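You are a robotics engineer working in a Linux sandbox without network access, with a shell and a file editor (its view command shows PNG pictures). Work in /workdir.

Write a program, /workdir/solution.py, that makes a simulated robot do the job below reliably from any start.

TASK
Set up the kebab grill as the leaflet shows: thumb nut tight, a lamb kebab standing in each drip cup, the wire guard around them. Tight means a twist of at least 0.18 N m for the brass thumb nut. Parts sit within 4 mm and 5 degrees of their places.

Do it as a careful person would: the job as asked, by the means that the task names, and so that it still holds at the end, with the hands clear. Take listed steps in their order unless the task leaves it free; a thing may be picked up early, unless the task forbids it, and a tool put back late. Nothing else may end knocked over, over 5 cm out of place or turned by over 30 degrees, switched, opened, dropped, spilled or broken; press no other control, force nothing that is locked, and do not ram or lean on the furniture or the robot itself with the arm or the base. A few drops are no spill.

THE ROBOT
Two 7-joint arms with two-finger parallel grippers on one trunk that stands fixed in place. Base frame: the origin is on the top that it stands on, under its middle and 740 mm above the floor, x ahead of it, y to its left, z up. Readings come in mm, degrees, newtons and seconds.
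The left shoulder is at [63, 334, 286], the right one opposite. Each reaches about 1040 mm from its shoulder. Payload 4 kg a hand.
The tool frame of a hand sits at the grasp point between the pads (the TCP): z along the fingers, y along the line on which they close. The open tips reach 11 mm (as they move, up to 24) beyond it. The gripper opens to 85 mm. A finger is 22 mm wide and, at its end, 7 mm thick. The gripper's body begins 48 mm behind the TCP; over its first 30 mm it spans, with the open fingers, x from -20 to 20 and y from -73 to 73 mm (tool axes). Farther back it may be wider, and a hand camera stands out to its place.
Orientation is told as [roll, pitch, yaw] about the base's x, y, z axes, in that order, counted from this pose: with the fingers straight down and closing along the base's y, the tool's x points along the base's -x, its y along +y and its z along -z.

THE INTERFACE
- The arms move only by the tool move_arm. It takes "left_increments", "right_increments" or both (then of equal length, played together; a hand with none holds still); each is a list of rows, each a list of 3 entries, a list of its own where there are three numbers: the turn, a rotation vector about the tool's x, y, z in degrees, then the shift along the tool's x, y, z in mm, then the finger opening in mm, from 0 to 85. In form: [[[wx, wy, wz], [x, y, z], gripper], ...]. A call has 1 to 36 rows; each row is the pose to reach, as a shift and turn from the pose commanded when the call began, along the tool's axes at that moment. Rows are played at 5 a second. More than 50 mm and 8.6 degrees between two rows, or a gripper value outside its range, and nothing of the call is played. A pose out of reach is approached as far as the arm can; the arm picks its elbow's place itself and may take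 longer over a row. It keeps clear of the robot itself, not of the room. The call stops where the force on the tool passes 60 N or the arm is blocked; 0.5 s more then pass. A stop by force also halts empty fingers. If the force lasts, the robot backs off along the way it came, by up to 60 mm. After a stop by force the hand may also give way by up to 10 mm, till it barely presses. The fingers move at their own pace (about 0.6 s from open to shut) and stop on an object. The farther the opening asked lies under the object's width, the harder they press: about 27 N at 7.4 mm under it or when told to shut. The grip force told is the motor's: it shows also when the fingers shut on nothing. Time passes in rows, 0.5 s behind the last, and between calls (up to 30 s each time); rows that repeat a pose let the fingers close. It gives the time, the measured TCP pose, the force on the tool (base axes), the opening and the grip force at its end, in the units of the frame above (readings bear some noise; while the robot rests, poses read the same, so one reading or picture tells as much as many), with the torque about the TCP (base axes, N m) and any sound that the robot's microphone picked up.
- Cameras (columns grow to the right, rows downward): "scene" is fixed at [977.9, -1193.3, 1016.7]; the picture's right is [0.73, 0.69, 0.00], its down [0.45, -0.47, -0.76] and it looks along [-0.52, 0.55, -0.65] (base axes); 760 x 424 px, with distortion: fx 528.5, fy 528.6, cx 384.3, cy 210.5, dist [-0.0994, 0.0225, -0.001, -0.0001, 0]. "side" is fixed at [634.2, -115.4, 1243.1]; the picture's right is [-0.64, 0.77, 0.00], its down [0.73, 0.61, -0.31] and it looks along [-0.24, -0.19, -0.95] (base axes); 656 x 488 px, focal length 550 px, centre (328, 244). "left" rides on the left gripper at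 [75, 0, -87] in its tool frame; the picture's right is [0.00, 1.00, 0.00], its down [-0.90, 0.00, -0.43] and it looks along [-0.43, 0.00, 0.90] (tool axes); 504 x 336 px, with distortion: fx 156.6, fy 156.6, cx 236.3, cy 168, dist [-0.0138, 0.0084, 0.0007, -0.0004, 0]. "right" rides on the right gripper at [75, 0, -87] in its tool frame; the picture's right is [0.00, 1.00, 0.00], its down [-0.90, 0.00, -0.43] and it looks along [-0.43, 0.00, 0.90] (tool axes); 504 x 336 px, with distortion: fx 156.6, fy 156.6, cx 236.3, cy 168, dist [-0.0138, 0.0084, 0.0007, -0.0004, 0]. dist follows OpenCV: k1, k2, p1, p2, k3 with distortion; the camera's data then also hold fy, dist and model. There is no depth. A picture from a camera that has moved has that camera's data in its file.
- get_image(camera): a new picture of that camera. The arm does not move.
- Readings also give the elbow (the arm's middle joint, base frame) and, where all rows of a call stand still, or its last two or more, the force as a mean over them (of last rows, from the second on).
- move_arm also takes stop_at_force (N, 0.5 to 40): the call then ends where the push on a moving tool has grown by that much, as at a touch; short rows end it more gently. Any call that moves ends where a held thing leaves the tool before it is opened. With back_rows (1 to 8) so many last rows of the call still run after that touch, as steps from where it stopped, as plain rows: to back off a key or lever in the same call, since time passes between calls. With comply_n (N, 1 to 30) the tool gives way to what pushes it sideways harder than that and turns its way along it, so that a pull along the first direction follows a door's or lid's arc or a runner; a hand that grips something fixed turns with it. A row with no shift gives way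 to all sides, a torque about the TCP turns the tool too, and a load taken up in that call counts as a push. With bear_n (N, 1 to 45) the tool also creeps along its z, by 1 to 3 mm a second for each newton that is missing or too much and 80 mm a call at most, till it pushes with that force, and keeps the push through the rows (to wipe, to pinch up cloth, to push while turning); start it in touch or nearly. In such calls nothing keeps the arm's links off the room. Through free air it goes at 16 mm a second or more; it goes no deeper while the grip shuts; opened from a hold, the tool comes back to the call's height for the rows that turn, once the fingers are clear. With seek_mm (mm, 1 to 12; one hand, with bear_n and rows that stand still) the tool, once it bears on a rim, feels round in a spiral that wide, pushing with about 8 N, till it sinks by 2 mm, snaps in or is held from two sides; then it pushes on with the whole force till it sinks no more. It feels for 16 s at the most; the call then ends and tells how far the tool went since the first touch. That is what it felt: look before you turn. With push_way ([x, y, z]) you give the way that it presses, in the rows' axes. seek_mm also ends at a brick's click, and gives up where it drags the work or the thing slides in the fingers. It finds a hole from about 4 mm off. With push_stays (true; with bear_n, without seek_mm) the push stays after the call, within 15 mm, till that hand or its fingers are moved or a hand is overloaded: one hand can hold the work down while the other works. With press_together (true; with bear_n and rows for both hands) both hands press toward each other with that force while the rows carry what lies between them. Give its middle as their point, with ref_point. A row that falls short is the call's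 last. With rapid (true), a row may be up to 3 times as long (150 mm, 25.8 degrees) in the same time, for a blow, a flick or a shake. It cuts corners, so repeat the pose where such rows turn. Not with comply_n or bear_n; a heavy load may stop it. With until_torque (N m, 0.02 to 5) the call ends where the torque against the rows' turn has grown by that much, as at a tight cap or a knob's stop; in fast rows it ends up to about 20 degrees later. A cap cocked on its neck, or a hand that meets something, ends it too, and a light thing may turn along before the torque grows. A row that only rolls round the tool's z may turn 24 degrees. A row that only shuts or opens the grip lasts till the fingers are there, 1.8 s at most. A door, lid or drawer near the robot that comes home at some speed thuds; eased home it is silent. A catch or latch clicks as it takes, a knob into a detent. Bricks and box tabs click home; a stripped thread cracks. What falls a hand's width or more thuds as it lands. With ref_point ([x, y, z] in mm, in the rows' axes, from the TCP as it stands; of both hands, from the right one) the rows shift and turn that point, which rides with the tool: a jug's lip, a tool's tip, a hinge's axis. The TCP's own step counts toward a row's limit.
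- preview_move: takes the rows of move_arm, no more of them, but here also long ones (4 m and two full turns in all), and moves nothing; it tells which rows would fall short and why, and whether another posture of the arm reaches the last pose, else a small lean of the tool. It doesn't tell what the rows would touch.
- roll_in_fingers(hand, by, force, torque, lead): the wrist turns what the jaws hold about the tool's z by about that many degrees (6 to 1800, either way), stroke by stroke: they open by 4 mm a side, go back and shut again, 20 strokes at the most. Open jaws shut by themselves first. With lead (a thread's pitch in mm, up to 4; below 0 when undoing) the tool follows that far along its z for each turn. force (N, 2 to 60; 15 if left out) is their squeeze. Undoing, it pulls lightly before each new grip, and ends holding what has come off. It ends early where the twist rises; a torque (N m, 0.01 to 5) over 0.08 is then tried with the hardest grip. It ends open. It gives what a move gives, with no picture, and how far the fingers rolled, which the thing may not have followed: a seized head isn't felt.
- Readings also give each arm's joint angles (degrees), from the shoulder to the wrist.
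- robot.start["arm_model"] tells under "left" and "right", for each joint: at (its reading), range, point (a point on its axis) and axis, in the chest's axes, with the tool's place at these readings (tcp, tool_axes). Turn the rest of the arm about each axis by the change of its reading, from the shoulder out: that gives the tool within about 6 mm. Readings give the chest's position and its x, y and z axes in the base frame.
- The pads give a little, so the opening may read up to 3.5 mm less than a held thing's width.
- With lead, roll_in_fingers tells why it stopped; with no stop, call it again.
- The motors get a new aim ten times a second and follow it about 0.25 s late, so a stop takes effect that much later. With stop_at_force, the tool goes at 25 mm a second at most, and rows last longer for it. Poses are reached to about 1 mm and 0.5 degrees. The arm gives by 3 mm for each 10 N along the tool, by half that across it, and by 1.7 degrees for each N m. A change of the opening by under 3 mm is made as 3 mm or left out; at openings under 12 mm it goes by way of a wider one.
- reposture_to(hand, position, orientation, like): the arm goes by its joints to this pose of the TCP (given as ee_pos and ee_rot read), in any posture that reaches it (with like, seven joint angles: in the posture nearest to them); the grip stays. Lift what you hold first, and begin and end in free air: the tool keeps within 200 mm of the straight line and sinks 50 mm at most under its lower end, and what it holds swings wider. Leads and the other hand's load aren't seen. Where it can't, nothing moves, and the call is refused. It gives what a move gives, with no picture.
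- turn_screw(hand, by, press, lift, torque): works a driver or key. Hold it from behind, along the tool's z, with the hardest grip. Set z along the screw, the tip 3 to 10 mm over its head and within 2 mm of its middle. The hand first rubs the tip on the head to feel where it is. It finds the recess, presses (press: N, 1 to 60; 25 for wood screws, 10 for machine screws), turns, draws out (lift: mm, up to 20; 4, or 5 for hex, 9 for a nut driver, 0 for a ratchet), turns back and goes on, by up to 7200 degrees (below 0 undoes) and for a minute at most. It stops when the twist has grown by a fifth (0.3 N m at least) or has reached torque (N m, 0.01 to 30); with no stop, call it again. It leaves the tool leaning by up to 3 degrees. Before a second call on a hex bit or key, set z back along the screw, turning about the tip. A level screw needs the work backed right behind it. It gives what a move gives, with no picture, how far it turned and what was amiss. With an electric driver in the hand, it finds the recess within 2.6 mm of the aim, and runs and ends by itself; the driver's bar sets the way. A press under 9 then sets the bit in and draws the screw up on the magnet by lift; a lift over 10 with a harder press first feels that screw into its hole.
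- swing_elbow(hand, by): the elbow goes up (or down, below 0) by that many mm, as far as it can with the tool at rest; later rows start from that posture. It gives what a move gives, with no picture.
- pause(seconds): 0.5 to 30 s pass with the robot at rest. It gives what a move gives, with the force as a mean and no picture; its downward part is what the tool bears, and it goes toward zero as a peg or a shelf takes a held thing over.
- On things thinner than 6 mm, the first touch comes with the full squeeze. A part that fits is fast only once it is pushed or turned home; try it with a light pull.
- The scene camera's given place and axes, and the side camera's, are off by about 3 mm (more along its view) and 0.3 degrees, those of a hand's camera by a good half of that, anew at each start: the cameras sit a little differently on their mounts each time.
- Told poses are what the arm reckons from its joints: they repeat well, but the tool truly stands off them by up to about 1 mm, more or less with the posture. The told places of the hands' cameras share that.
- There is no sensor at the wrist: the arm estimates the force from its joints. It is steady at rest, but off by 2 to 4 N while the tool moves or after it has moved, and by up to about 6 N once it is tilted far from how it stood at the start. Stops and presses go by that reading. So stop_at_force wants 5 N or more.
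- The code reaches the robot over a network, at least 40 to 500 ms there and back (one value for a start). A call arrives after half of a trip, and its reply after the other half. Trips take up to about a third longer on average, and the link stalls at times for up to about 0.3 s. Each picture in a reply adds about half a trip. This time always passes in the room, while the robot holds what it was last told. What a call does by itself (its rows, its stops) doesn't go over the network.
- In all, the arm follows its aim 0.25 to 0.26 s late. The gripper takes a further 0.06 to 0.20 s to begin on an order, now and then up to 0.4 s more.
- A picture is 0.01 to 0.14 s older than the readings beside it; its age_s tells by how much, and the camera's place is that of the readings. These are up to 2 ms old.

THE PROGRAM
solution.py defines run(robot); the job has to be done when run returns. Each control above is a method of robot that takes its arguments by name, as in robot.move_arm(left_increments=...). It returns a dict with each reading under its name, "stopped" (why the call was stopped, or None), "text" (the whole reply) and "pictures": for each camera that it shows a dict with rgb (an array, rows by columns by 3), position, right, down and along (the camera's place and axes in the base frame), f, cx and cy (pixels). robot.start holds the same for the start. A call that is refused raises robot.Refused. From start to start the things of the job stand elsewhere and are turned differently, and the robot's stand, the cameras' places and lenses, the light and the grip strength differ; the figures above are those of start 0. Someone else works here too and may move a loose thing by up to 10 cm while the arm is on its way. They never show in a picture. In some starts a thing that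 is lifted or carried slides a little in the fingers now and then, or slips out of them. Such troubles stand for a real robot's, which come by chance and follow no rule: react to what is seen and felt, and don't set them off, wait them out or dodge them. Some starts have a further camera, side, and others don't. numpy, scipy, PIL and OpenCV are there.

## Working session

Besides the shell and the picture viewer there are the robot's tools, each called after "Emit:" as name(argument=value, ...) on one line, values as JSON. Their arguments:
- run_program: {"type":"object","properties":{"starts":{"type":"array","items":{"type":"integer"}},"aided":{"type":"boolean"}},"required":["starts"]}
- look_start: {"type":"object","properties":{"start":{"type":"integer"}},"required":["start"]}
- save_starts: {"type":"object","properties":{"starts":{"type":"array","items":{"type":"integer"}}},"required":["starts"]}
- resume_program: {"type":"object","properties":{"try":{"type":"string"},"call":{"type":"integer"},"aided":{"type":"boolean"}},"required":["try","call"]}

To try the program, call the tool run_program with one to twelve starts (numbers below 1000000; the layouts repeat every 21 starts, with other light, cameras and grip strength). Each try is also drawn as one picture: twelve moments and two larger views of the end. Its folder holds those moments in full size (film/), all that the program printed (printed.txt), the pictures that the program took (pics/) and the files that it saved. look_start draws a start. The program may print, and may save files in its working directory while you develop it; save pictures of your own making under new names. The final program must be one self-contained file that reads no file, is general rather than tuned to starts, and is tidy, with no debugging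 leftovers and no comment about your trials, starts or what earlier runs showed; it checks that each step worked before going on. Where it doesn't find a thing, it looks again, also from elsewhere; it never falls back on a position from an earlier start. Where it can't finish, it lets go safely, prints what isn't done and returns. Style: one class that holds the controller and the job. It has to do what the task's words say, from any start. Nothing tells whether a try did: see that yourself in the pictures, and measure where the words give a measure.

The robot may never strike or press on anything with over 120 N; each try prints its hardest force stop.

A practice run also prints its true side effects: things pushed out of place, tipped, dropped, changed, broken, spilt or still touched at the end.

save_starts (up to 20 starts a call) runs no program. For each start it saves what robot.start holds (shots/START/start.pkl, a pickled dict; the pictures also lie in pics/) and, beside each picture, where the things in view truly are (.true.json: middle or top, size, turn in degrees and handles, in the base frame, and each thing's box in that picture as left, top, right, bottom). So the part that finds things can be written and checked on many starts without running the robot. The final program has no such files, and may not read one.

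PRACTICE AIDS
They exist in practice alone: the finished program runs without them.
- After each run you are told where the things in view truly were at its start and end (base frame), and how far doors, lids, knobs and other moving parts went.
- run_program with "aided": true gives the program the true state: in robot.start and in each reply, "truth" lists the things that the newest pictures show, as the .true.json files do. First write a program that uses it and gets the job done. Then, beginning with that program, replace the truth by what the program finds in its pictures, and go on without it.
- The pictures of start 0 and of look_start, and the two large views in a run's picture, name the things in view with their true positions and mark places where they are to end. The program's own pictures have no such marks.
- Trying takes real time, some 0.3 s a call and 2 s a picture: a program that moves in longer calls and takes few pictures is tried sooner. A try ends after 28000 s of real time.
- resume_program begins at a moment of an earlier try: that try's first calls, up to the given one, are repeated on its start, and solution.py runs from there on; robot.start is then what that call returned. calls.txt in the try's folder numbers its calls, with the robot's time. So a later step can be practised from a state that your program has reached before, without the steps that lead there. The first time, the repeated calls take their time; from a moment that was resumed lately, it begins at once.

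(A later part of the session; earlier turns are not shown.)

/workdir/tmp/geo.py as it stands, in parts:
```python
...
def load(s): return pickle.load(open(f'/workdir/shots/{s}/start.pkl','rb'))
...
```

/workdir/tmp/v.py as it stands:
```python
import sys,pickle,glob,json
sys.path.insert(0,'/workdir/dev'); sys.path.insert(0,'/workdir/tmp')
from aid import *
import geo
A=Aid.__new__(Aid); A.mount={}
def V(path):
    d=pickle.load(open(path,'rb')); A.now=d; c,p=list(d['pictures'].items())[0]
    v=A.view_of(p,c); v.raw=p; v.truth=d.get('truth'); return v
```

```bash
cd /workdir && cat dev/src/4_find.py dev/src/5_parts.py
```

```text
    # ---------------------------------------------------------------- finding the grill

    @classmethod
    def hue(cls, view, name):
        """How much each pixel looks like the named stuff."""
        if not hasattr(view, name):
            red, green, blue = np.moveaxis(cls.blur(view.rgb, .6), -1, 0)
            if name == 'orange':
                value = np.clip((red - blue) / (red + 12) - .45, 0, .3) / .3 * (green > .25 * red) * (green < .68 * red)
            elif name == 'brass':
                value = np.minimum((red + green) / 2 - blue, 2 * (green - blue)) / (green + 40)
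            elif name == 'seat':
                shine = green - .3 * red - .4 * blue
                value = np.tanh((shine - cls.blur(shine, 2.5)) / (.3 * cls.blur(green, 4.) + 5))
            elif name == 'meat':
                value = np.clip((red - green) / (red + 12) - .35, 0, .2) / .2 * (green < 1.15 * blue + 4)
            elif name == 'pale':
                value = np.tanh(2 * np.log((red + green + 20) / (np.median(red + green) + 20)) - 8 * np.maximum(blue / (red + 5) - .85, 0))
            elif name == 'black':
                value = np.clip((1.15 * np.median(red) - red) / (.5 * np.median(red)), 0, 1)
            elif name == 'warmth':
                value = (red - blue) / (red + blue + 20)
            else:
                value = np.log(red + green + blue + 30)
            setattr(view, name, value.astype(np.float32))
        return getattr(view, name)

    def spot_grill(self, views):
        """The likeliest place of the base, an orange rim round a dark plate, and how well it shows."""
        grid = np.stack(np.meshgrid(np.arange(0., 900., 10.), np.arange(-1100., 1100., 10.), [0.]), -1).reshape(-1, 1, 3)
        around = self.flat(np.arange(0., 360., 15.))
        total = np.zeros(len(grid))
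        for view in views:
            orange = self.blur(self.hue(view, 'orange'), 1.)
            rim, plate, outside = (self.sample(orange, self.project(view, grid + radius * around + z * UP)).mean(axis=1)
                                   for radius, z in ((102., 36.), (42., PLATE_Z), (150., 20.)))
            total += np.maximum(rim - plate - outside, 0)
        return grid[total.argmax(), 0], total.max()


    def seat_score(self, view, seats):
        """How well a brass ring shows at each of the given seats."""
        rings = seats[..., None, :] + SEAT_RADIUS * self.flat(np.arange(0., 360., 12.)) + SEAT_Z * UP
        return self.sample(self.hue(view, 'seat') * self.in_sight(view), self.project(view, rings)).mean(axis=-1)

    def fit_seats(self, views, spread):
        """The middle of the ring of seats and the bearing of one of them, near where they are taken to be."""
        def score(trials):
            seats = self.seats(np.c_[trials[:, :2], 0 * trials[:, 0]], trials[:, 2])
            return sum(self.seat_score(view, seats).sum(axis=-1) for view in views) / len(views)

        best, top = self.climb(score, [*self.grill[:2], self.front], spread, count=120 if spread[0] < 5 else 600)
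        return np.array([*best[:2], 0.]), best[2], top

    def seen_seats(self, view, seats):
        """Each seat where the picture has it, and how well it shows."""
        fits = [self.climb(lambda trials: self.seat_score(view, np.c_[trials, 0 * trials[:, 0]]), seat[:2], [1., 1.], 7, 48)
                for seat in seats]
        return np.array([[*best, 0.] for best, _ in fits]), np.array([top for _, top in fits])

    def calibrate(self, hand, views):
        """Find how the hand's camera sits on its mount from pictures of the seats, the wrist turned between them."""
        marks = []
        for view in views:
            seats, shows = self.seen_seats(view, self.seats(*self.fit_seats([view], [2., 2., 1.5])[:2]))
            good = shows > .7 * np.median(shows)
            marks.append((view, good, self.project(view, seats[good] + SEAT_Z * UP)))

        def misfit(guess):
            mount = self.frame(guess[:3], self.turn(guess[3:6]))
            seats = self.seats(self.grill + [*guess[6:8], 0.], self.front + guess[8]) + SEAT_Z * UP
            errors = [self.lens(view, self.apply(np.linalg.inv(view.told @ mount), seats[good])) - pixels
                      for view, good, pixels in marks]
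            return np.concatenate([np.vstack(errors).ravel() / .3, guess[:3] / 1.5, guess[3:6] / .15])

        result = optimize.least_squares(misfit, np.zeros(9), loss='soft_l1')
        self.debug = result
        best = result.x
        self.mount[hand] = self.frame(best[:3], self.turn(best[3:6]))
        self.grill, self.front = self.grill + [*best[6:8], 0.], self.front + best[8]

    # ---------------------------------------------------------------- finding the round parts

    def edges(self, view, soft=0.):
        """For each pixel the direction of the edge there, as its doubled angle, scaled by its clarity."""
        if not hasattr(view, 'edges'):
            logs = np.log(self.blur(view.rgb, .7) + 15)
            layers = 2.5 * logs - 1.5 * logs.mean(axis=-1, keepdims=True)
            x, y = cv2.Scharr(layers, -1, 1, 0) / 32, cv2.Scharr(layers, -1, 0, 1) / 32
            xx, yy, xy = (x * x).sum(-1), (y * y).sum(-1), (x * y).sum(-1)
            scale = self.in_sight(view) / (1.5 * self.blur(xx + yy, 2.) + .4 * (xx + yy) + .003)
            view.edges = {0.: np.dstack([(yy - xx) * scale, -2 * xy * scale])}
        if soft not in view.edges:
            view.edges[soft] = self.blur(view.edges[0.], soft) * (1 + soft / 2)
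        return view.edges[soft]

    def along(self, view, pixels, tangents, soft):
        """How well edges of the picture run through the pixels in the given directions."""
        field, (x, y) = self.sample(self.edges(view, soft), pixels), np.moveaxis(tangents, -1, 0)
        return (field[..., 0] * (x * x - y * y) + field[..., 1] * 2 * x * y) / (x * x + y * y + 1e-6)

    def match(self, view, kind, poses, soft=0.):
        """How well a part of this kind shows at each of the poses, from 0 to about 1."""
        marks = MARKS[kind]
        local = (np.linalg.inv(view.pose) @ poses).astype(np.float32)
        eye = np.linalg.inv(local)[:, :3, 3]

        def seen(points):
            return self.lens(view, self.apply(local, points.astype(np.float32)))

        total = np.zeros(len(poses))
        for radius, height, weight in marks.rims:
            around = self.flat(np.linspace(0., 360., int(12 + radius), endpoint=False))
            pixels = seen(radius * around + height * UP)
            values = self.along(view, pixels, np.roll(pixels, 1, axis=1) - np.roll(pixels, -1, axis=1), soft)
            if weight < 0:
                values *= 2 * (eye @ around.T > radius)
            total += abs(weight) * values.mean(axis=1)
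        if marks.hole:
            height, inner, outer, weight = marks.hole
            around = self.flat(np.arange(0., 360., 45.))
            hole, wall = (self.sample(self.hue(view, 'light'), seen(radius * around + height * UP)) for radius in (inner, outer))
            shown = self.sample(self.in_sight(view), seen(outer * around + height * UP)).min(axis=1)
            total += weight * shown * np.tanh((wall - hole) / .3).mean(axis=1)
        if marks.sides:
            radius, low, high, weight = marks.sides
            graze = np.degrees(np.arccos(np.minimum(radius / np.hypot(eye[:, 0], eye[:, 1]), 1.)))
            for side in (-1, 1):
                pixels = seen(radius * self.flat(self.bearing(eye) + side * graze)[:, None]
                              + np.linspace(low, high, 16)[:, None] * UP)
                total += weight / 2 * self.along(view, pixels, np.gradient(pixels, axis=1), soft).mean(axis=1) * (graze > 0)
        return total

    def nudged(self, pose, pivot, changes):
        """The pose shifted by changes[:3] and turned by changes[3:] about the point `pivot` up its axis."""
        centre = pose[:3, 3] + pivot * pose[:3, 2]
        axes = self.turn(changes[..., 3:]) @ pose[:3, :3]
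        return self.frame(centre + changes[..., :3] - pivot * axes[..., 2], axes)

    def fit(self, views, kind, pose, freedoms, soft=0., rounds=12, count=100):
        """The best match near `pose`; the rows of `freedoms` are the likely shifts and turns."""
        freedoms, pivot = np.array(freedoms, float), MARKS[kind].rims[0][1]

        def score(trials):
            poses = self.nudged(pose, pivot, trials @ freedoms)
            return sum(self.match(view, kind, poses, soft) for view in views) / len(views) - .004 * (trials ** 2).sum(axis=1)

        best, top = self.climb(score, np.zeros(len(freedoms)), np.ones(len(freedoms)), rounds, count)
        return self.nudged(pose, pivot, best @ freedoms), top

    def refit(self, views, kind, pose, shift=3., lean=16.):
        """Fit a loose part, first roughly and then finely. Returns its pose and how well it shows."""
        freedoms = np.diag([shift, shift, shift, lean, lean, 0.])[:5]
        pose, _ = self.fit(views, kind, pose, freedoms, 1.2, 9, 120)
        return self.fit(views, kind, pose, freedoms / 2.5, 0., 9, 80)

    def sights(self, view, points):
        """How much a picture counts for each point: nothing where it's hidden, more where it's near."""
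        shown = self.sample(self.in_sight(view), self.project(view, points)) > .9
        return shown * (300 / np.linalg.norm(points - view.pose[:3, 3], axis=-1)) ** 3

    def witnesses(self, views, point, most=4):
        """The pictures that show the surroundings of a point best."""
        points = point + 20 * self.flat(np.arange(0., 360., 90.))
        weights = np.array([self.sights(view, points).min() for view in views])
        return [views[index] for index in np.argsort(-weights)[:most] if weights[index] > 0]

    def mapped(self, views, grid, measure):
        """The mean over the pictures of `measure(view, points)` on a grid of points."""
        total, weight = np.zeros(grid.shape[:-1]), np.full(grid.shape[:-1], .3)
        for view in views:
            share = self.sights(view, grid)
            shown = share > .1
            if shown.any():
                total[shown] += share[shown] * measure(view, grid[shown])
                weight[shown] += share[shown]
        return (total / weight).astype(np.float32)

    def disc_map(self, views, grid, radius, stuff=None, sign=1.):
        """How much there seems to be a disc at each point, with more of `stuff` in it than around it."""
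        around = radius * self.flat(np.linspace(0., 360., int(14 + radius / 6), endpoint=False))

        def measure(view, points):
            middle, rim = self.project(view, points[:, None]), self.project(view, points[:, None] + around)
            value = self.along(view, rim, np.roll(rim, 1, axis=1) - np.roll(rim, -1, axis=1), 1.2).mean(axis=1)
            if stuff is None:
                return value
            inside, outside = (self.sample(self.hue(view, stuff), middle + share * (rim - middle)) for share in (.65, 1.35))
            return .6 * value + .4 * np.clip(sign * (inside - outside) / .15, -1, 1).mean(axis=1)

        return self.mapped(views, grid, measure)

    @staticmethod
    def peaks(scores, grid, least, most):
        scores = scores + np.linspace(0, 1e-6, scores.size).reshape(scores.shape)
        spots = np.argwhere((scores == ndimage.maximum_filter(scores, 11)) & (scores > least))
        return [grid[tuple(spot)] for spot in sorted(spots, key=lambda spot: -scores[tuple(spot)])[:most]]

    @staticmethod
    def grid(low, high):
        """Points on the top, 4 mm apart."""
        return np.stack(np.meshgrid(np.arange(low[0], high[0], 4.), np.arange(low[1], high[1], 4.), [0.]), -1)[:, :, 0]

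    def mosaic(self, views, grid, stuff):
        return self.mapped(views, grid, lambda view, points: self.sample(self.hue(view, stuff), self.project(view, points)))

    def slabs(self, image, grid, half, most):
        """The likeliest rectangles that are brighter in the image than their border, as (x, y, yaw)."""
        reach = np.full(2, 4 * (np.hypot(*half) // 4) + 24)
        offsets, yaws, scores = self.grid(-reach, reach + 1), np.arange(0., 180., 7.5), []
        for yaw in yaws:
            beyond = (abs(offsets @ self.spin(yaw))[..., :2] - half).max(axis=-1)
            inside, border = beyond < 0, (beyond > 2) & (beyond < 16)
            scores.append(cv2.filter2D(image, -1, inside / inside.sum() - border / border.sum()))
        return self.peaks(np.max(scores, axis=0), grid + yaws[np.argmax(scores, axis=0), None] * UP, .05, most)

    def find_board(self, views, grid):
        """The board that some of the parts lie on, or None."""
        image = self.mosaic(views, grid + BOARD_Z * UP, 'pale')
        outward = self.flat(np.arange(0., 360., 90.))[:, None]
        border = (outward + np.linspace(-.95, .95, 24)[:, None] * np.cross(UP, outward)) * [*BOARD_HALF, 0.]

        def score(trials):
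            poses = self.frame(trials * [1, 1, 0], self.spin(trials[:, 2]))
            inside, outside = (self.sample(image, (self.apply(poses, points.reshape(-1, 3)) - grid[0, 0])[..., :2] / 4)
                               for points in (border - 3 * outward, border + 3 * outward))
            return np.tanh((inside - outside) / .5).mean(axis=1)

        fits = [self.climb(score, guess, [6., 6., 3.], count=200) for guess in self.slabs(image, grid, BOARD_HALF, 3)]
        best, top = max(fits, key=lambda fit: fit[1], default=(None, 0.))
        return Item(middle=best * [1, 1, 0], yaw=best[2], score=top) if top > .2 else None

    def roughness(self, views, pose):
        """How uneven the face of a supposed cap looks."""
        points = np.vstack([radius * self.flat(np.arange(0., 360., 20.)) for radius in (8., 12., 16., 20.)])
        slopes = points + UP
        shades = [self.sample(self.hue(view, 'light'), self.project(view, self.apply(pose, points + 14 * UP))) for view in views]
        return np.median([np.std(shade - slopes @ np.linalg.lstsq(slopes, shade)[0]) for shade in shades])

    def identify(self, views, point, kinds=('cup', 'cap', 'ring')):
        """The part whose widest rim is at about `point`; it may lean on something."""
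        views, found = self.witnesses(views, point), []
        for lean in ([0., 0., 0.], *(30 * self.flat(np.arange(0., 360., 90.)))) if views else ():
            for kind in kinds:
                pivot = MARKS[kind].rims[0][1]
                guess = self.nudged(self.frame(point - pivot * UP), pivot, np.r_[0., 0., 0., lean])
                pose, score = self.refit(views, kind, guess, 4., 14.)
                if kind == 'cap':
                    score -= np.clip(3 * (self.roughness(views, pose) - .04), 0, .3)
                found.append(Item(kind=kind, pose=pose, score=score, placed=False))
            found.sort(key=lambda part: -part.score)
            if found[0].score > .66:
                break
            kinds = [part.kind for part in found[:1]]
        return found[0] if found else None

    def find_small(self, views, grid, known=()):
        """The cups, the cap, the ring and the nut, but for those at the known places."""
        found = []
        discs = np.maximum(*(self.disc_map(views, grid + height * UP, 23.5, 'warmth', -1.) for height in (14., 27.)))
        nuts = self.disc_map(views, grid + 21 * UP, 14.5, 'brass')
        for scores, most, kinds in ((discs, 12, ('cup', 'cap', 'ring')), (nuts, 4, ('nut',))):
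            for point in self.peaks(scores, grid + 21 * UP, .45, most):
                if all(np.hypot(*(point - place)[:2]) > 20 for place in known) and np.hypot(*(point - self.grill)[:2]) > 115:
                    found.append(self.identify(views, point, kinds))
        return [part for part in found if part and part.score > .35]

    def find_tube(self, views, grid):
        """The glass tube, standing or lying."""
        tops = self.peaks(self.disc_map(views, grid + 135 * UP, 22.), grid + 135 * UP, .25, 3)
        guesses = [self.frame(top - 130 * UP) for top in tops]
        cool = cv2.morphologyEx(self.mosaic(views, grid + 27 * UP, 'warmth'), cv2.MORPH_BLACKHAT, np.ones((17, 17)))
        cool = np.tanh(cool / .1) * (np.linalg.norm(grid - self.grill, axis=-1) > 100)
        for x, y, yaw in self.slabs(cool, grid, (65., 23.), 4):
            guesses.append(self.frame([x, y, 27.] - 65 * self.flat(yaw), self.turn(self.swing(UP, self.flat(yaw)))))
        found = []
        for guess in guesses:
            seen = self.witnesses(views, guess[:3, 3] + 100 * guess[:3, 2])
            if seen:
                pose, score = self.refit(seen, 'tube', guess, 4., 3.)
                found.append(Item(kind='tube', pose=pose, score=score, placed=False))
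        return sorted(found, key=lambda part: -part.score)

    def kebab_score(self, view, poses):
        """How much there seems to be meat under a dark handle at each pose."""
        meat, handle = (self.project(view, self.apply(poses, np.linspace(*span)[:, None] * UP))
                        for span in ((50., 135., 10), (148., 176., 5)))
        return (self.sample(self.hue(view, 'meat'), meat).mean(axis=-1) * self.sample(self.hue(view, 'black'), handle).mean(axis=-1)) ** .5

    def find_kebabs(self, views, grid):
        scores = self.mapped(views, grid + 165 * UP, lambda view, points: self.kebab_score(view, self.frame(points - 165 * UP)))
        return [Item(kind='kebab', pose=self.fit_handle(views, self.frame(point))[0], placed=False)
                for point in self.peaks(scores, grid + BOARD_Z * UP, .15, SEATS + 2)
                if np.hypot(*(point - self.grill)[:2]) > 115]

    def fit_handle(self, views, pose):
        """An upright kebab with its handle where the pictures have it, and how well that shows."""
        views = self.witnesses(views, pose[:3, 3] + 170 * UP)

        def score(trials):
            poses = self.shifted(pose, trials * [1, 1, 0])
            total = sum(self.match(view, 'kebab', poses, .7) + self.kebab_score(view, poses) for view in views)
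            return total / max(len(views), 1) - .001 * (trials ** 2).sum(axis=1)

        best, top = self.climb(score, np.zeros(3), [4., 4., 0.], 8, 100)
        return self.shifted(pose, best), top

    def fit_guard(self, views, pose, shift=4.):
        """The guard near `pose`, with x toward one of its two black tabs, and how well it shows."""
        pose, score = self.fit(views, 'guard', pose, np.diag([shift, shift, 1., 1., 1., 0.])[:5], 1.)
        poses = pose @ self.frame(axes=self.spin(np.arange(-90., 90.)))
        marks = np.array([(x, y, 145.) for y in (-20., -10., 0., 10., 20.) for x in (-112., -106., 106., 112.)])
        weights = np.repeat([-1.5, 1., 1., 1., -1.5], 4)
        dark = 0.
        for view in views:
            pixels = self.project(view, self.apply(poses, marks))
            cool = np.clip(1 - 8 * self.sample(self.hue(view, 'warmth'), pixels), 0, 1)
            shown = self.sample(self.in_sight(view), pixels).reshape(-1, 5, 4).min(axis=1)
            dark += (self.sample(self.hue(view, 'black'), pixels) * cool * np.tile(shown, 5)) @ weights
        return poses[ndimage.gaussian_filter1d(dark, 1.5, mode='wrap').argmax()], score

    def find_guard(self, views, grid):
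        for point in self.peaks(self.disc_map(views, grid + 148 * UP, 97.5), grid, .3, 1):
            pose, score = self.fit_guard(self.witnesses(views, point + 148 * UP), self.frame(point))
            if score > .35:
                return [Item(kind='guard', pose=pose, score=score, placed=False)]
        return []
```

```bash
cd /workdir && cat dev/aid.py solution.py tmp/data.py
```

```text
"""dev helpers: truth based state, logging"""
import numpy as np, pickle, time, sys
from grill import *
KIND={'ceramic ring':'ring','glass tube':'tube','tube cap':'cap','drip cup':'cup','lamb kebab':'kebab'}
HEIGHT={'ring':17,'tube':130,'cap':14,'cup':34,'kebab':180}
np.set_printoptions(precision=2,suppress=True,linewidth=200)
class Aid(KebabGrill):
    def __init__(s,robot):
        s.robot=robot; s.now=robot.start
        s.shoulder={'left':np.array([60,330,285.8]),'right':np.array([60,-330,285.8])}
        s.aim={h:s.pose(h) for h in HANDS}
        s.gap={h:min(85,s.now[h+'_opening']) for h in HANDS}
        s.opening={h:(0. if s.now[h+'_grasp_force']>3 else s.gap[h]) for h in HANDS}
        s.load={h:None for h in HANDS}
        s.mount={};s.busy=None;s.area=(100.,-600.,300.);s.parts=[];s.fixtures=[];s.board=None;s.grill=None;s.front=0.
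    def from_truth(s,truth):
        for t in truth:
            c=np.array(t['centre'],float)
            if 'base' in t['name']: s.grill=c*[1,1,0]; s.front=t['yaw']-90
            else:
                k=KIND[t['name']]
                if t['tilt']>60:
                    ax=s.flat(t['yaw']); P=s.frame(c-ax*65,s.turn(s.swing(UP,ax)))
                else: P=s.frame(c-UP*HEIGHT[k]/2)
                s.parts.append(Item(kind=k,pose=P,tilt=t['tilt'],placed=False))
    def log(s,tag,h):
        L=s.now
        print(f"[{L['time']:.1f}] {tag} {h[0]} p={L[h+'_ee_pos']} r={L[h+'_ee_rot']} F={L[h+'_force']} T={L[h+'_torque']} op={L[h+'_opening']} gf={L[h+'_grasp_force']} q={L[h+'_joint angles']} stop={L['stopped']}")
    tag='v'; count=0
    def snap(s,cam,tag=None):
        r=s.robot.get_image(camera=cam); s.count+=1
        pickle.dump(dict(s.now,pictures=r["pictures"],truth=r.get("truth")),open(f"{s.count:03d}_{tag or s.tag}.pkl","wb"))
        v=s.view_of(r['pictures'][cam],cam); v.truth=r.get('truth')
        return v
    def take(s,part,pl):
        h=pl.hand; s.opening[h]=s.gap[h]=GRIPS[part.kind].gap
        s.travel(h,s.shifted(pl.pick,UP*75))
        s.move(h,s.shifted(pl.pick,UP*25)); s.settle(h,s.shifted(pl.pick,UP*25))
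        s.move(h,s.shifted(s.aim[h],-UP*25),stop_at_force=8); s.log('down',h)
        s.fingers(h,0); s.log('shut',h)
        part.hold=np.linalg.inv(s.pose(h))@part.pose
        part.hold=np.linalg.inv(s.pose(h))@s.frame(part.pose[:3,3]-s.pose(h)[:3,1]*np.dot(part.pose[:3,3]-s.pose(h)[:3,3],s.pose(h)[:3,1]),part.pose[:3,:3])
        s.load[h]=part
        s.move(h,s.shifted(s.aim[h],UP*75)); s.log('up',h)
    def over(s,part,pl,goal,up=None):
        h=pl.hand
        _,put=s.best_put(h,part,np.linalg.inv(part.hold),s.frame(goal))
        up=up or GRIPS[part.kind].drop
        s.travel(h,s.shifted(put,UP*up)); s.settle(h,s.shifted(put,UP*up)); s.log('over',h)
        return put
    def leave(s,part,h,up=60):
        part.pose=s.pose(h)@part.hold; print('left at',part.pose[:3,3]); part.placed=True
        s.fingers(h,GRIPS[part.kind].width+12); s.load[h]=None
        s.move(h,s.shifted(s.aim[h],UP*up)); s.log('away',h)
    def one(s,kind): return [p for p in s.parts if p.kind==kind and not p.placed][0]
    def peck(s,h,put,offs,up,down,force=6):
        out=[]
        for o in offs:
            P=s.shifted(put,[o[0],o[1],up])
            s.move(h,P); s.settle(h,P,.3)
            p0=s.pose(h)[:3,3]
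            s.move(h,s.shifted(s.aim[h],-UP*(up+down)),step=1.2,stop_at_force=force)
            p=s.pose(h)[:3,3]
            print('peck',o,'from',p0-put[:3,3],'to',p-put[:3,3],'F',s.now[h+'_force'],'op',s.now[h+'_opening'],(s.now['stopped'] or '')[:20])
            s.move(h,s.shifted(s.aim[h],UP*(put[2,3]+up-p[2])))
    def start1(s,placed=()):
        import json
        tr={}
        for c in ('scene','side','left','right'):
            for t in json.load(open(f'/workdir/shots/1/pics/000_{c}.true.json'))['things']: tr[(t['name'],tuple(t['centre']))]=t
        s.from_truth(tr.values())
        s.parts.append(Item(kind='nut',pose=s.frame([443,-722.2,10]),placed=False))
        s.parts.append(Item(kind='guard',pose=s.frame([283,189,0],s.spin(-13)),placed=False))
        for k in placed:
            p=s.one(k); p.pose=s.frame(s.grill+UP*dict(ring=48,tube=58,cap=182,nut=196)[k]); p.placed=True
import sys,json
def run(robot):
    sys.path.insert(0,'/workdir/dev')
    from aid import Aid,np,UP,GRIPS,Item,HANDS
    a=Aid(robot); a.from_truth(robot.start['truth']); G=a.grill
    json.dump(robot.start['truth'],open('truth.json','w'))
    a.area=(G[0]-150,G[1]-560,G[1]+560)
    a.fixtures=[(G[0]+x,G[1]+y,r,-1.,z) for x,y,r,z in ((0,490,125.,150.),(-10,220,20,192))]
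    out=[]
    def attempt(f):
        try: f()
        except (RuntimeError,robot.Refused) as e: out.append(f'{a.tag}: {e}')
    for h in HANDS: attempt(lambda: a.rest(h))
    a.tag='fixed'; a.snap('scene')
    for h in sorted(HANDS,key=lambda h:-np.linalg.norm(G-a.shoulder[h])):
        d=(G-a.shoulder[h])*[1,1,0]; r=np.linalg.norm(d); az=a.bearing(d)
        if r>760: continue
        c=a.shoulder[h]*[1,1,0]+d/r*np.clip(r,270,580)+UP*255
        a.tag='cal'+h
        for s in (-120,-40,40,120):
            attempt(lambda:(a.travel(h,a.frame(c,a.facing(az+s))),a.snap(h)))
    a.tag='far'
    for x,y in ((-70,490),(70,490),(-40,200),(130,200)):
        attempt(lambda:a.look(G+[x,y,100],300,heading=0.))
    keb=[p for p in a.parts if p.kind=='kebab']
    a.tag='kebab'
    for p,t in zip(keb[::2],(0,15,25)):
        loc=a.grip_frame('kebab',t)
        c=[(a.best_pick(h,p,loc),h) for h in HANDS]; (s,P),h=max(c,key=lambda c:c[0][0])
        if s>0: attempt(lambda:(a.travel(h,a.shifted(P,UP*60)),a.snap(h)))
    a.tag='survey'
    for y in (-170,-330,-490):
        for x in (-70,110):
            attempt(lambda:a.look(G+[x,y,0],350,heading=0.))
    T=dict(ring=40,tube=0,cap=0,cup=22)
    for p in a.parts:
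        if p.kind=='kebab' : continue
        a.tag=p.kind; c=a.apply(p.pose,np.array([[0,0,65. if p.kind=='tube' else 15.]]))[0]
        attempt(lambda:a.look(c,260 if p.kind=='tube' else 175))
        if p.tilt>60: continue
        loc=a.grip_frame(p.kind,T[p.kind]); a.tag=p.kind+'hover'
        c=[(a.best_pick(h,p,loc),h) for h in HANDS]; (s,P),h=max(c,key=lambda c:c[0][0])
        if s>0: attempt(lambda:(a.travel(h,a.shifted(P,UP*65)),a.snap(h)))
    print(out)
from v import *
import cv2
A.shoulder={'left':np.array([60,330,285.8]),'right':np.array([60,-330,285.8])}
RUNS=[f'021_start{k}' for k in (2,4,5,6,8,9,11,13,16)]
def truth(run): return json.load(open(f'/workdir/runs/{run}/truth.json'))
def files(run,tag): return sorted(glob.glob(f'/workdir/runs/{run}/*_{tag}.pkl'))
def crop(v,c,half=32,sc=4):
    d=np.linalg.norm(c-v.pose[:3,3]); u=A.project(v,np.array(c,float)); 
    im=cv2.getRectSubPix(np.ascontiguousarray(v.rgb),(2*half+1,2*half+1),tuple(map(float,u)))
    return cv2.resize(im,None,fx=sc,fy=sc,interpolation=cv2.INTER_CUBIC).clip(0,255).astype(np.uint8)
def near(v,kind):
    c=[t for t in v.truth if KIND.get(t['name'])==kind]
    return min(c,key=lambda t:np.linalg.norm(np.array(t['centre'])-v.tool[:3,3]))
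import time,grill
MOUNTS=pickle.load(open('/workdir/tmp/mounts.pkl','rb'))
def use(run): A.mount={h:MOUNTS[run,h] for h in HANDS if (run,h) in MOUNTS}
def draw(v,kind,pose,half=32,sc=4,others=()):
    c=pose[:3,3]+pose[:3,2]*grill.SHAPES[kind][-1][2]/2; im=crop(v,c,half,sc); u=A.project(v,c); m=grill.MARKS[kind]
    circles=[(r,z) for r,z,w in m.rims]+([(m.hole[1],m.hole[0])] if m.hole else [])
    for r,z in circles:
        px=(A.project(v,A.apply(pose,r*A.flat(np.arange(0,360,15.))+z*UP))-u+half+.5)*sc-.5
        for p in px: cv2.circle(im,tuple(np.round(p).astype(int).tolist()),1,(0,255,0),-1)
    return im
def tilt(P): return np.degrees(np.arccos(P[2,2]))
def mid(kind,P): return P[:3,3]+P[:3,2]*grill.SHAPES[kind][-1][2]/2
def sees(v,c,margin=25):
    u=A.project(v,np.array(c,float)); return margin<u[0]<504-margin and margin<u[1]<336-margin and A.sample(A.in_sight(v),u[None])[0]>.9
```

View /workdir/start0/pics/000_scene.png

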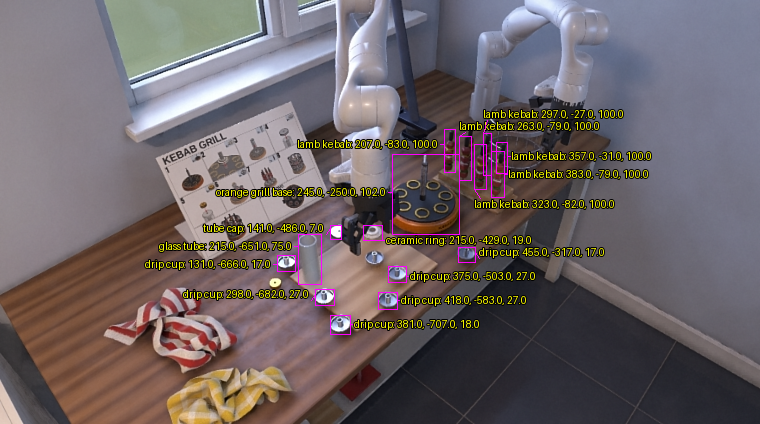

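```bash
cd /workdir && cat tmp/v.py tmp/mont.py; ls runs/009_start1 runs/012_start1 runs/015_start1 runs/016_start1 runs/017_start1 runs/018_start1; python - <<'E'
import json,glob
for s in range(20):
    for f in sorted(glob.glob(f'/workdir/shots/{s}/pics/000_*.true.json')):
        b=[t for t in json.load(open(f))['things'] if 'base' in t['name']]
        if b: print(s,b[0]['centre'],b[0]['yaw'],end=' | '); break
E
```

```text
import sys,pickle,glob,json
sys.path.insert(0,'/workdir/dev'); sys.path.insert(0,'/workdir/tmp')
from aid import *
import geo
A=Aid.__new__(Aid); A.mount={}
def V(path):
    d=pickle.load(open(path,'rb')); A.now=d; c,p=list(d['pictures'].items())[0]
    v=A.view_of(p,c); v.raw=p; v.truth=d.get('truth'); return v
import sys,pickle
from PIL import Image
# usage: mont.py out cols scale file[:x0,y0,x1,y1][@rot] ...
out,cols,sc=sys.argv[1],int(sys.argv[2]),float(sys.argv[3])
ims=[]
for a in sys.argv[4:]:
    rot=0
    if '@' in a: a,rot=a.split('@'); rot=int(rot)
    box=None
    if ':' in a: a,box=a.split(':'); box=tuple(map(int,box.split(',')))
    if a.endswith('.pkl'):
        d=pickle.load(open(a,'rb')); im=Image.fromarray(list(d['pictures'].values())[0]['rgb'])
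    else: im=Image.open(a).convert('RGB')
    if box: im=im.crop(box)
    im=im.resize((int(im.width*sc),int(im.height*sc)),Image.BICUBIC)
    if rot: im=im.rotate(rot,expand=True)
    ims.append(im)
w=max(i.width for i in ims);h=max(i.height for i in ims)
W=Image.new('RGB',(w*cols,h*((len(ims)+cols-1)//cols)))
for k,i in enumerate(ims): W.paste(i,((k%cols)*w,(k//cols)*h))
W.save(out)
runs/009_start1:
calls.txt
cap_held.pkl
cap_over.pkl
film
film.png
pics
printed.txt
ring_down.pkl
ring_held.pkl
ring_over.pkl
solution.py
tube_15.pkl
tube_done.pkl
tube_held.pkl
tube_over.pkl

runs/012_start1:
calls.txt
cap_after.pkl
cap_done.pkl
cap_held.pkl
cap_over.pkl
film
film.png
nut_after.pkl
nut_held.pkl
nut_over.pkl
pics
printed.txt
solution.py

runs/015_start1:
calls.txt
cup_done.pkl
cup_held.pkl
cup_over.pkl
film
film.png
keb_held.pkl
keb_over.pkl
keb_over2.pkl
pics
printed.txt
solution.py

runs/016_start1:
calls.txt
film
film.png
pics
printed.txt
solution.py

runs/017_start1:
after.pkl
calls.txt
done.pkl
film
film.png
in.pkl
open.pkl
pics
printed.txt
solution.py

runs/018_start1:
calls.txt
film
film.png
g0.pkl
g1.pkl
g2.pkl
g3.pkl
g4.pkl
g5.pkl
k0.pkl
k1.pkl
pics
printed.txt
solution.py
0 [245.0, -250.0, 102.0] 90.0 | 1 [295.0, -300.0, 102.0] 90.0 | 2 [243.0, -292.0, 102.0] 89.0 | 3 [195.0, 150.0, 102.0] 90.0 | 4 [343.0, -292.0, 102.0] 94.0 | 5 [245.0, 0.0, 102.0] 90.0 | 6 [244.0, -301.0, 102.0] 90.0 | 7 [295.0, -300.0, 102.0] 90.0 | 8 [245.0, -300.0, 102.0] 90.0 | 9 [244.0, -309.0, 102.0] 88.0 | 10 [345.0, -300.0, 102.0] 90.0 | 11 [245.0, 200.0, 102.0] 90.0 | 12 [245.0, 600.0, 102.0] 90.0 | 13 [345.0, -300.0, 102.0] 90.0 | 14 [295.0, -250.0, 102.0] 90.0 | 15 [345.0, -300.0, 102.0] 90.0 | 16 [245.0, 600.0, 102.0] 90.0 | 17 [244.0, -309.0, 102.0] 91.0 | 18 [245.0, -240.0, 102.0]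 88.0 | 19 [245.0, -250.0, 102.0] 90.0 | 
```

```bash
cd /workdir && python tmp/mont.py tmp/a.png 3 3.2 runs/015_start1/keb_held.pkl:156,60,316,240 runs/015_start1/keb_over.pkl:156,60,316,240 runs/015_start1/keb_over2.pkl:156,60,316,240 runs/018_start1/k0.pkl:156,60,316,240 runs/018_start1/k1.pkl:156,60,316,240 runs/017_start1/done.pkl:156,60,316,240; cat runs/015_start1/solution.py runs/018_start1/solution.py; cat runs/015_start1/printed.txt | cut -c1-260 | tail -22
```

```text
import sys,json
def run(robot):
    sys.path.insert(0,'/workdir/dev')
    from aid import Aid,np,UP,GRIPS,Item
    a=Aid(robot); a.start1(['ring','tube','cap','nut']); h='right'
    a.move(h,a.shifted(a.aim[h],UP*60))
    a.move('left',a.shifted(a.aim['left'],[0,150,80]))
    a.travel('left',a.frame([420,200,420],a.facing(-20.)))
    S=a.seats()+[1,0,0]
    p=a.one('cup'); pl=a.plan(p,a.frame(S[0]+UP*48),[15],['right'])
    a.take(p,pl); a.snap(h,'cup_held')
    put=a.over(p,pl,S[0]+UP*48,25); a.snap(h,'cup_over')
    a.peck(h,put,[(0,0),(2,0),(3.5,0),(-2,0),(-3.5,0),(0,2),(0,3.5),(0,-2),(0,-3.5),(0,0)],9,2,5)
    a.move(h,a.shifted(a.aim[h],-UP*12),step=1.2,stop_at_force=5); a.log('cup down',h)
    a.leave(p,h,60); a.snap(h,'cup_done')
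    p=a.one('kebab'); pl=a.plan(p,a.frame(S[0]+UP*56),[25],['right'])
    a.take(p,pl); a.snap(h,'keb_held')
    put=a.over(p,pl,S[0]+UP*56,45); a.snap(h,'keb_over')
    a.move(h,a.shifted(put,UP*32)); a.snap(h,'keb_over2')
    print('put',put)
    a.travel('left',a.frame([480,-230,110],a.facing(-150.,-65.))); a.snap('left','o1')
import sys,json
def run(robot):
    sys.path.insert(0,'/workdir/dev')
    from aid import Aid,np,UP,GRIPS,Item
    a=Aid(robot); a.start1(['ring','tube','cap','nut']); h='right'
    def tr(cam,tag,near=None):
        r=a.snap(cam,tag); print([(t['name'][-5:],t['centre'],t['tilt'],t['foot_top_z'],t['size']) for t in r['truth'] if 'kebab' in t['name']])
    tr(h,'k0')
    a.move(h,a.frame([480,-300,330],a.facing(0.,25.))); a.move(h,a.frame([440,-380,130],a.facing(-45.,55.))); tr(h,'k1')
    h='left'; g=a.one('guard'); c=g.pose[:3,3]
    # radial pinch on the top band, at azimuth az
    az=-60.
    P=a.frame(c+97.5*a.flat(az)+UP*(148-15+23.6),a.facing(az+90))
    a.opening[h]=a.gap[h]=30
    a.travel(h,a.shifted(P,UP*70),g); a.snap(h,'g0')
    a.move(h,P,stop_at_force=8); a.log('down',h); a.snap(h,'g1')
    a.fingers(h,0); a.log('shut',h); a.snap(h,'g2')
    a.move(h,a.shifted(a.aim[h],UP*60),step=20); a.log('up',h); a.snap(h,'g3')
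    a.now=robot.pause(seconds=3); a.log('wait',h); a.snap(h,'g4'); a.snap('scene','g5')
[594.4] cup down r p=[369.8, -300.3, 95.0] r=[-0.1, -15.1, -180.0] F=[-0.9, 1.6, 1.1] T=[-0.19, -0.23, 0.15] op=13.9 gf=26.7 q=[-0.4, 30.2, -6.1, 114.6, 2.0, 50.3, -6.8] stop=stopped in row 10 (right hand): the force on the tool changed by as much as was asked
left at [ 364.62 -300.22   47.61]
[597.0] away r p=[370.2, -300.2, 155.8] r=[-0.1, -14.7, -180.0] F=[-2.0, 1.8, -2.9] T=[-0.23, -0.37, 0.0] op=24.8 gf=0.0 q=[-0.8, 23.2, -6.6, 111.0, 1.2, 60.6, -6.3] stop=None
[605.8] down r p=[436.9, -133.2, 183.7] r=[0.1, -24.7, 139.9] F=[-0.9, 1.0, 0.3] T=[-0.16, -0.07, -0.06] op=34.0 gf=0.0 q=[10.8, 33.0, -3.9, 90.8, -18.6, 72.2, -46.2] stop=None
[607.5] shut r p=[436.9, -133.2, 183.9] r=[0.0, -24.7, 139.9] F=[-0.7, 0.8, 0.9] T=[-0.08, -0.12, -0.08] op=12.8 gf=26.9 q=[10.8, 32.9, -3.9, 90.8, -18.7, 72.1, -46.1] stop=None
[608.6] up r p=[436.9, -133.0, 259.1] r=[0.1, -24.6, 139.9] F=[-2.5, 2.1, -1.7] T=[-0.27, -0.16, -0.03] op=12.8 gf=27.0 q=[11.0, 28.2, -3.6, 83.7, -18.2, 83.4, -50.0] stop=None
[614.7] over r p=[369.8, -300.2, 274.7] r=[0.2, -24.5, 179.5] F=[0.3, 0.3, -1.9] T=[-0.02, 0.21, -0.19] op=12.8 gf=26.9 q=[-1.0, 21.2, -6.6, 91.9, 0.0, 91.5, -6.1] stop=None
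put [[   0.91   -0.     -0.42  370.19]
 [  -0.     -1.      0.   -300.01]
 [  -0.42    0.     -0.91  229.9 ]
 [   0.      0.      0.      1.  ]]
Traceback (most recent call last):
  File "solution.py", line 21, in run
    a.travel('left',a.frame([480,-230,110],a.facing(-150.,-65.))); a.snap('left','o1')
    ~~~~~~~~^^^^^^^^^^^^^^^^^^^^^^^^^^^^^^^^^^^^^^^^^^^^^^^^^^^^^
  File "/workdir/dev/grill.py", line 329, in travel
    raise RuntimeError(f'the {hand} hand did not get there')
RuntimeError: the left hand did not get there
```

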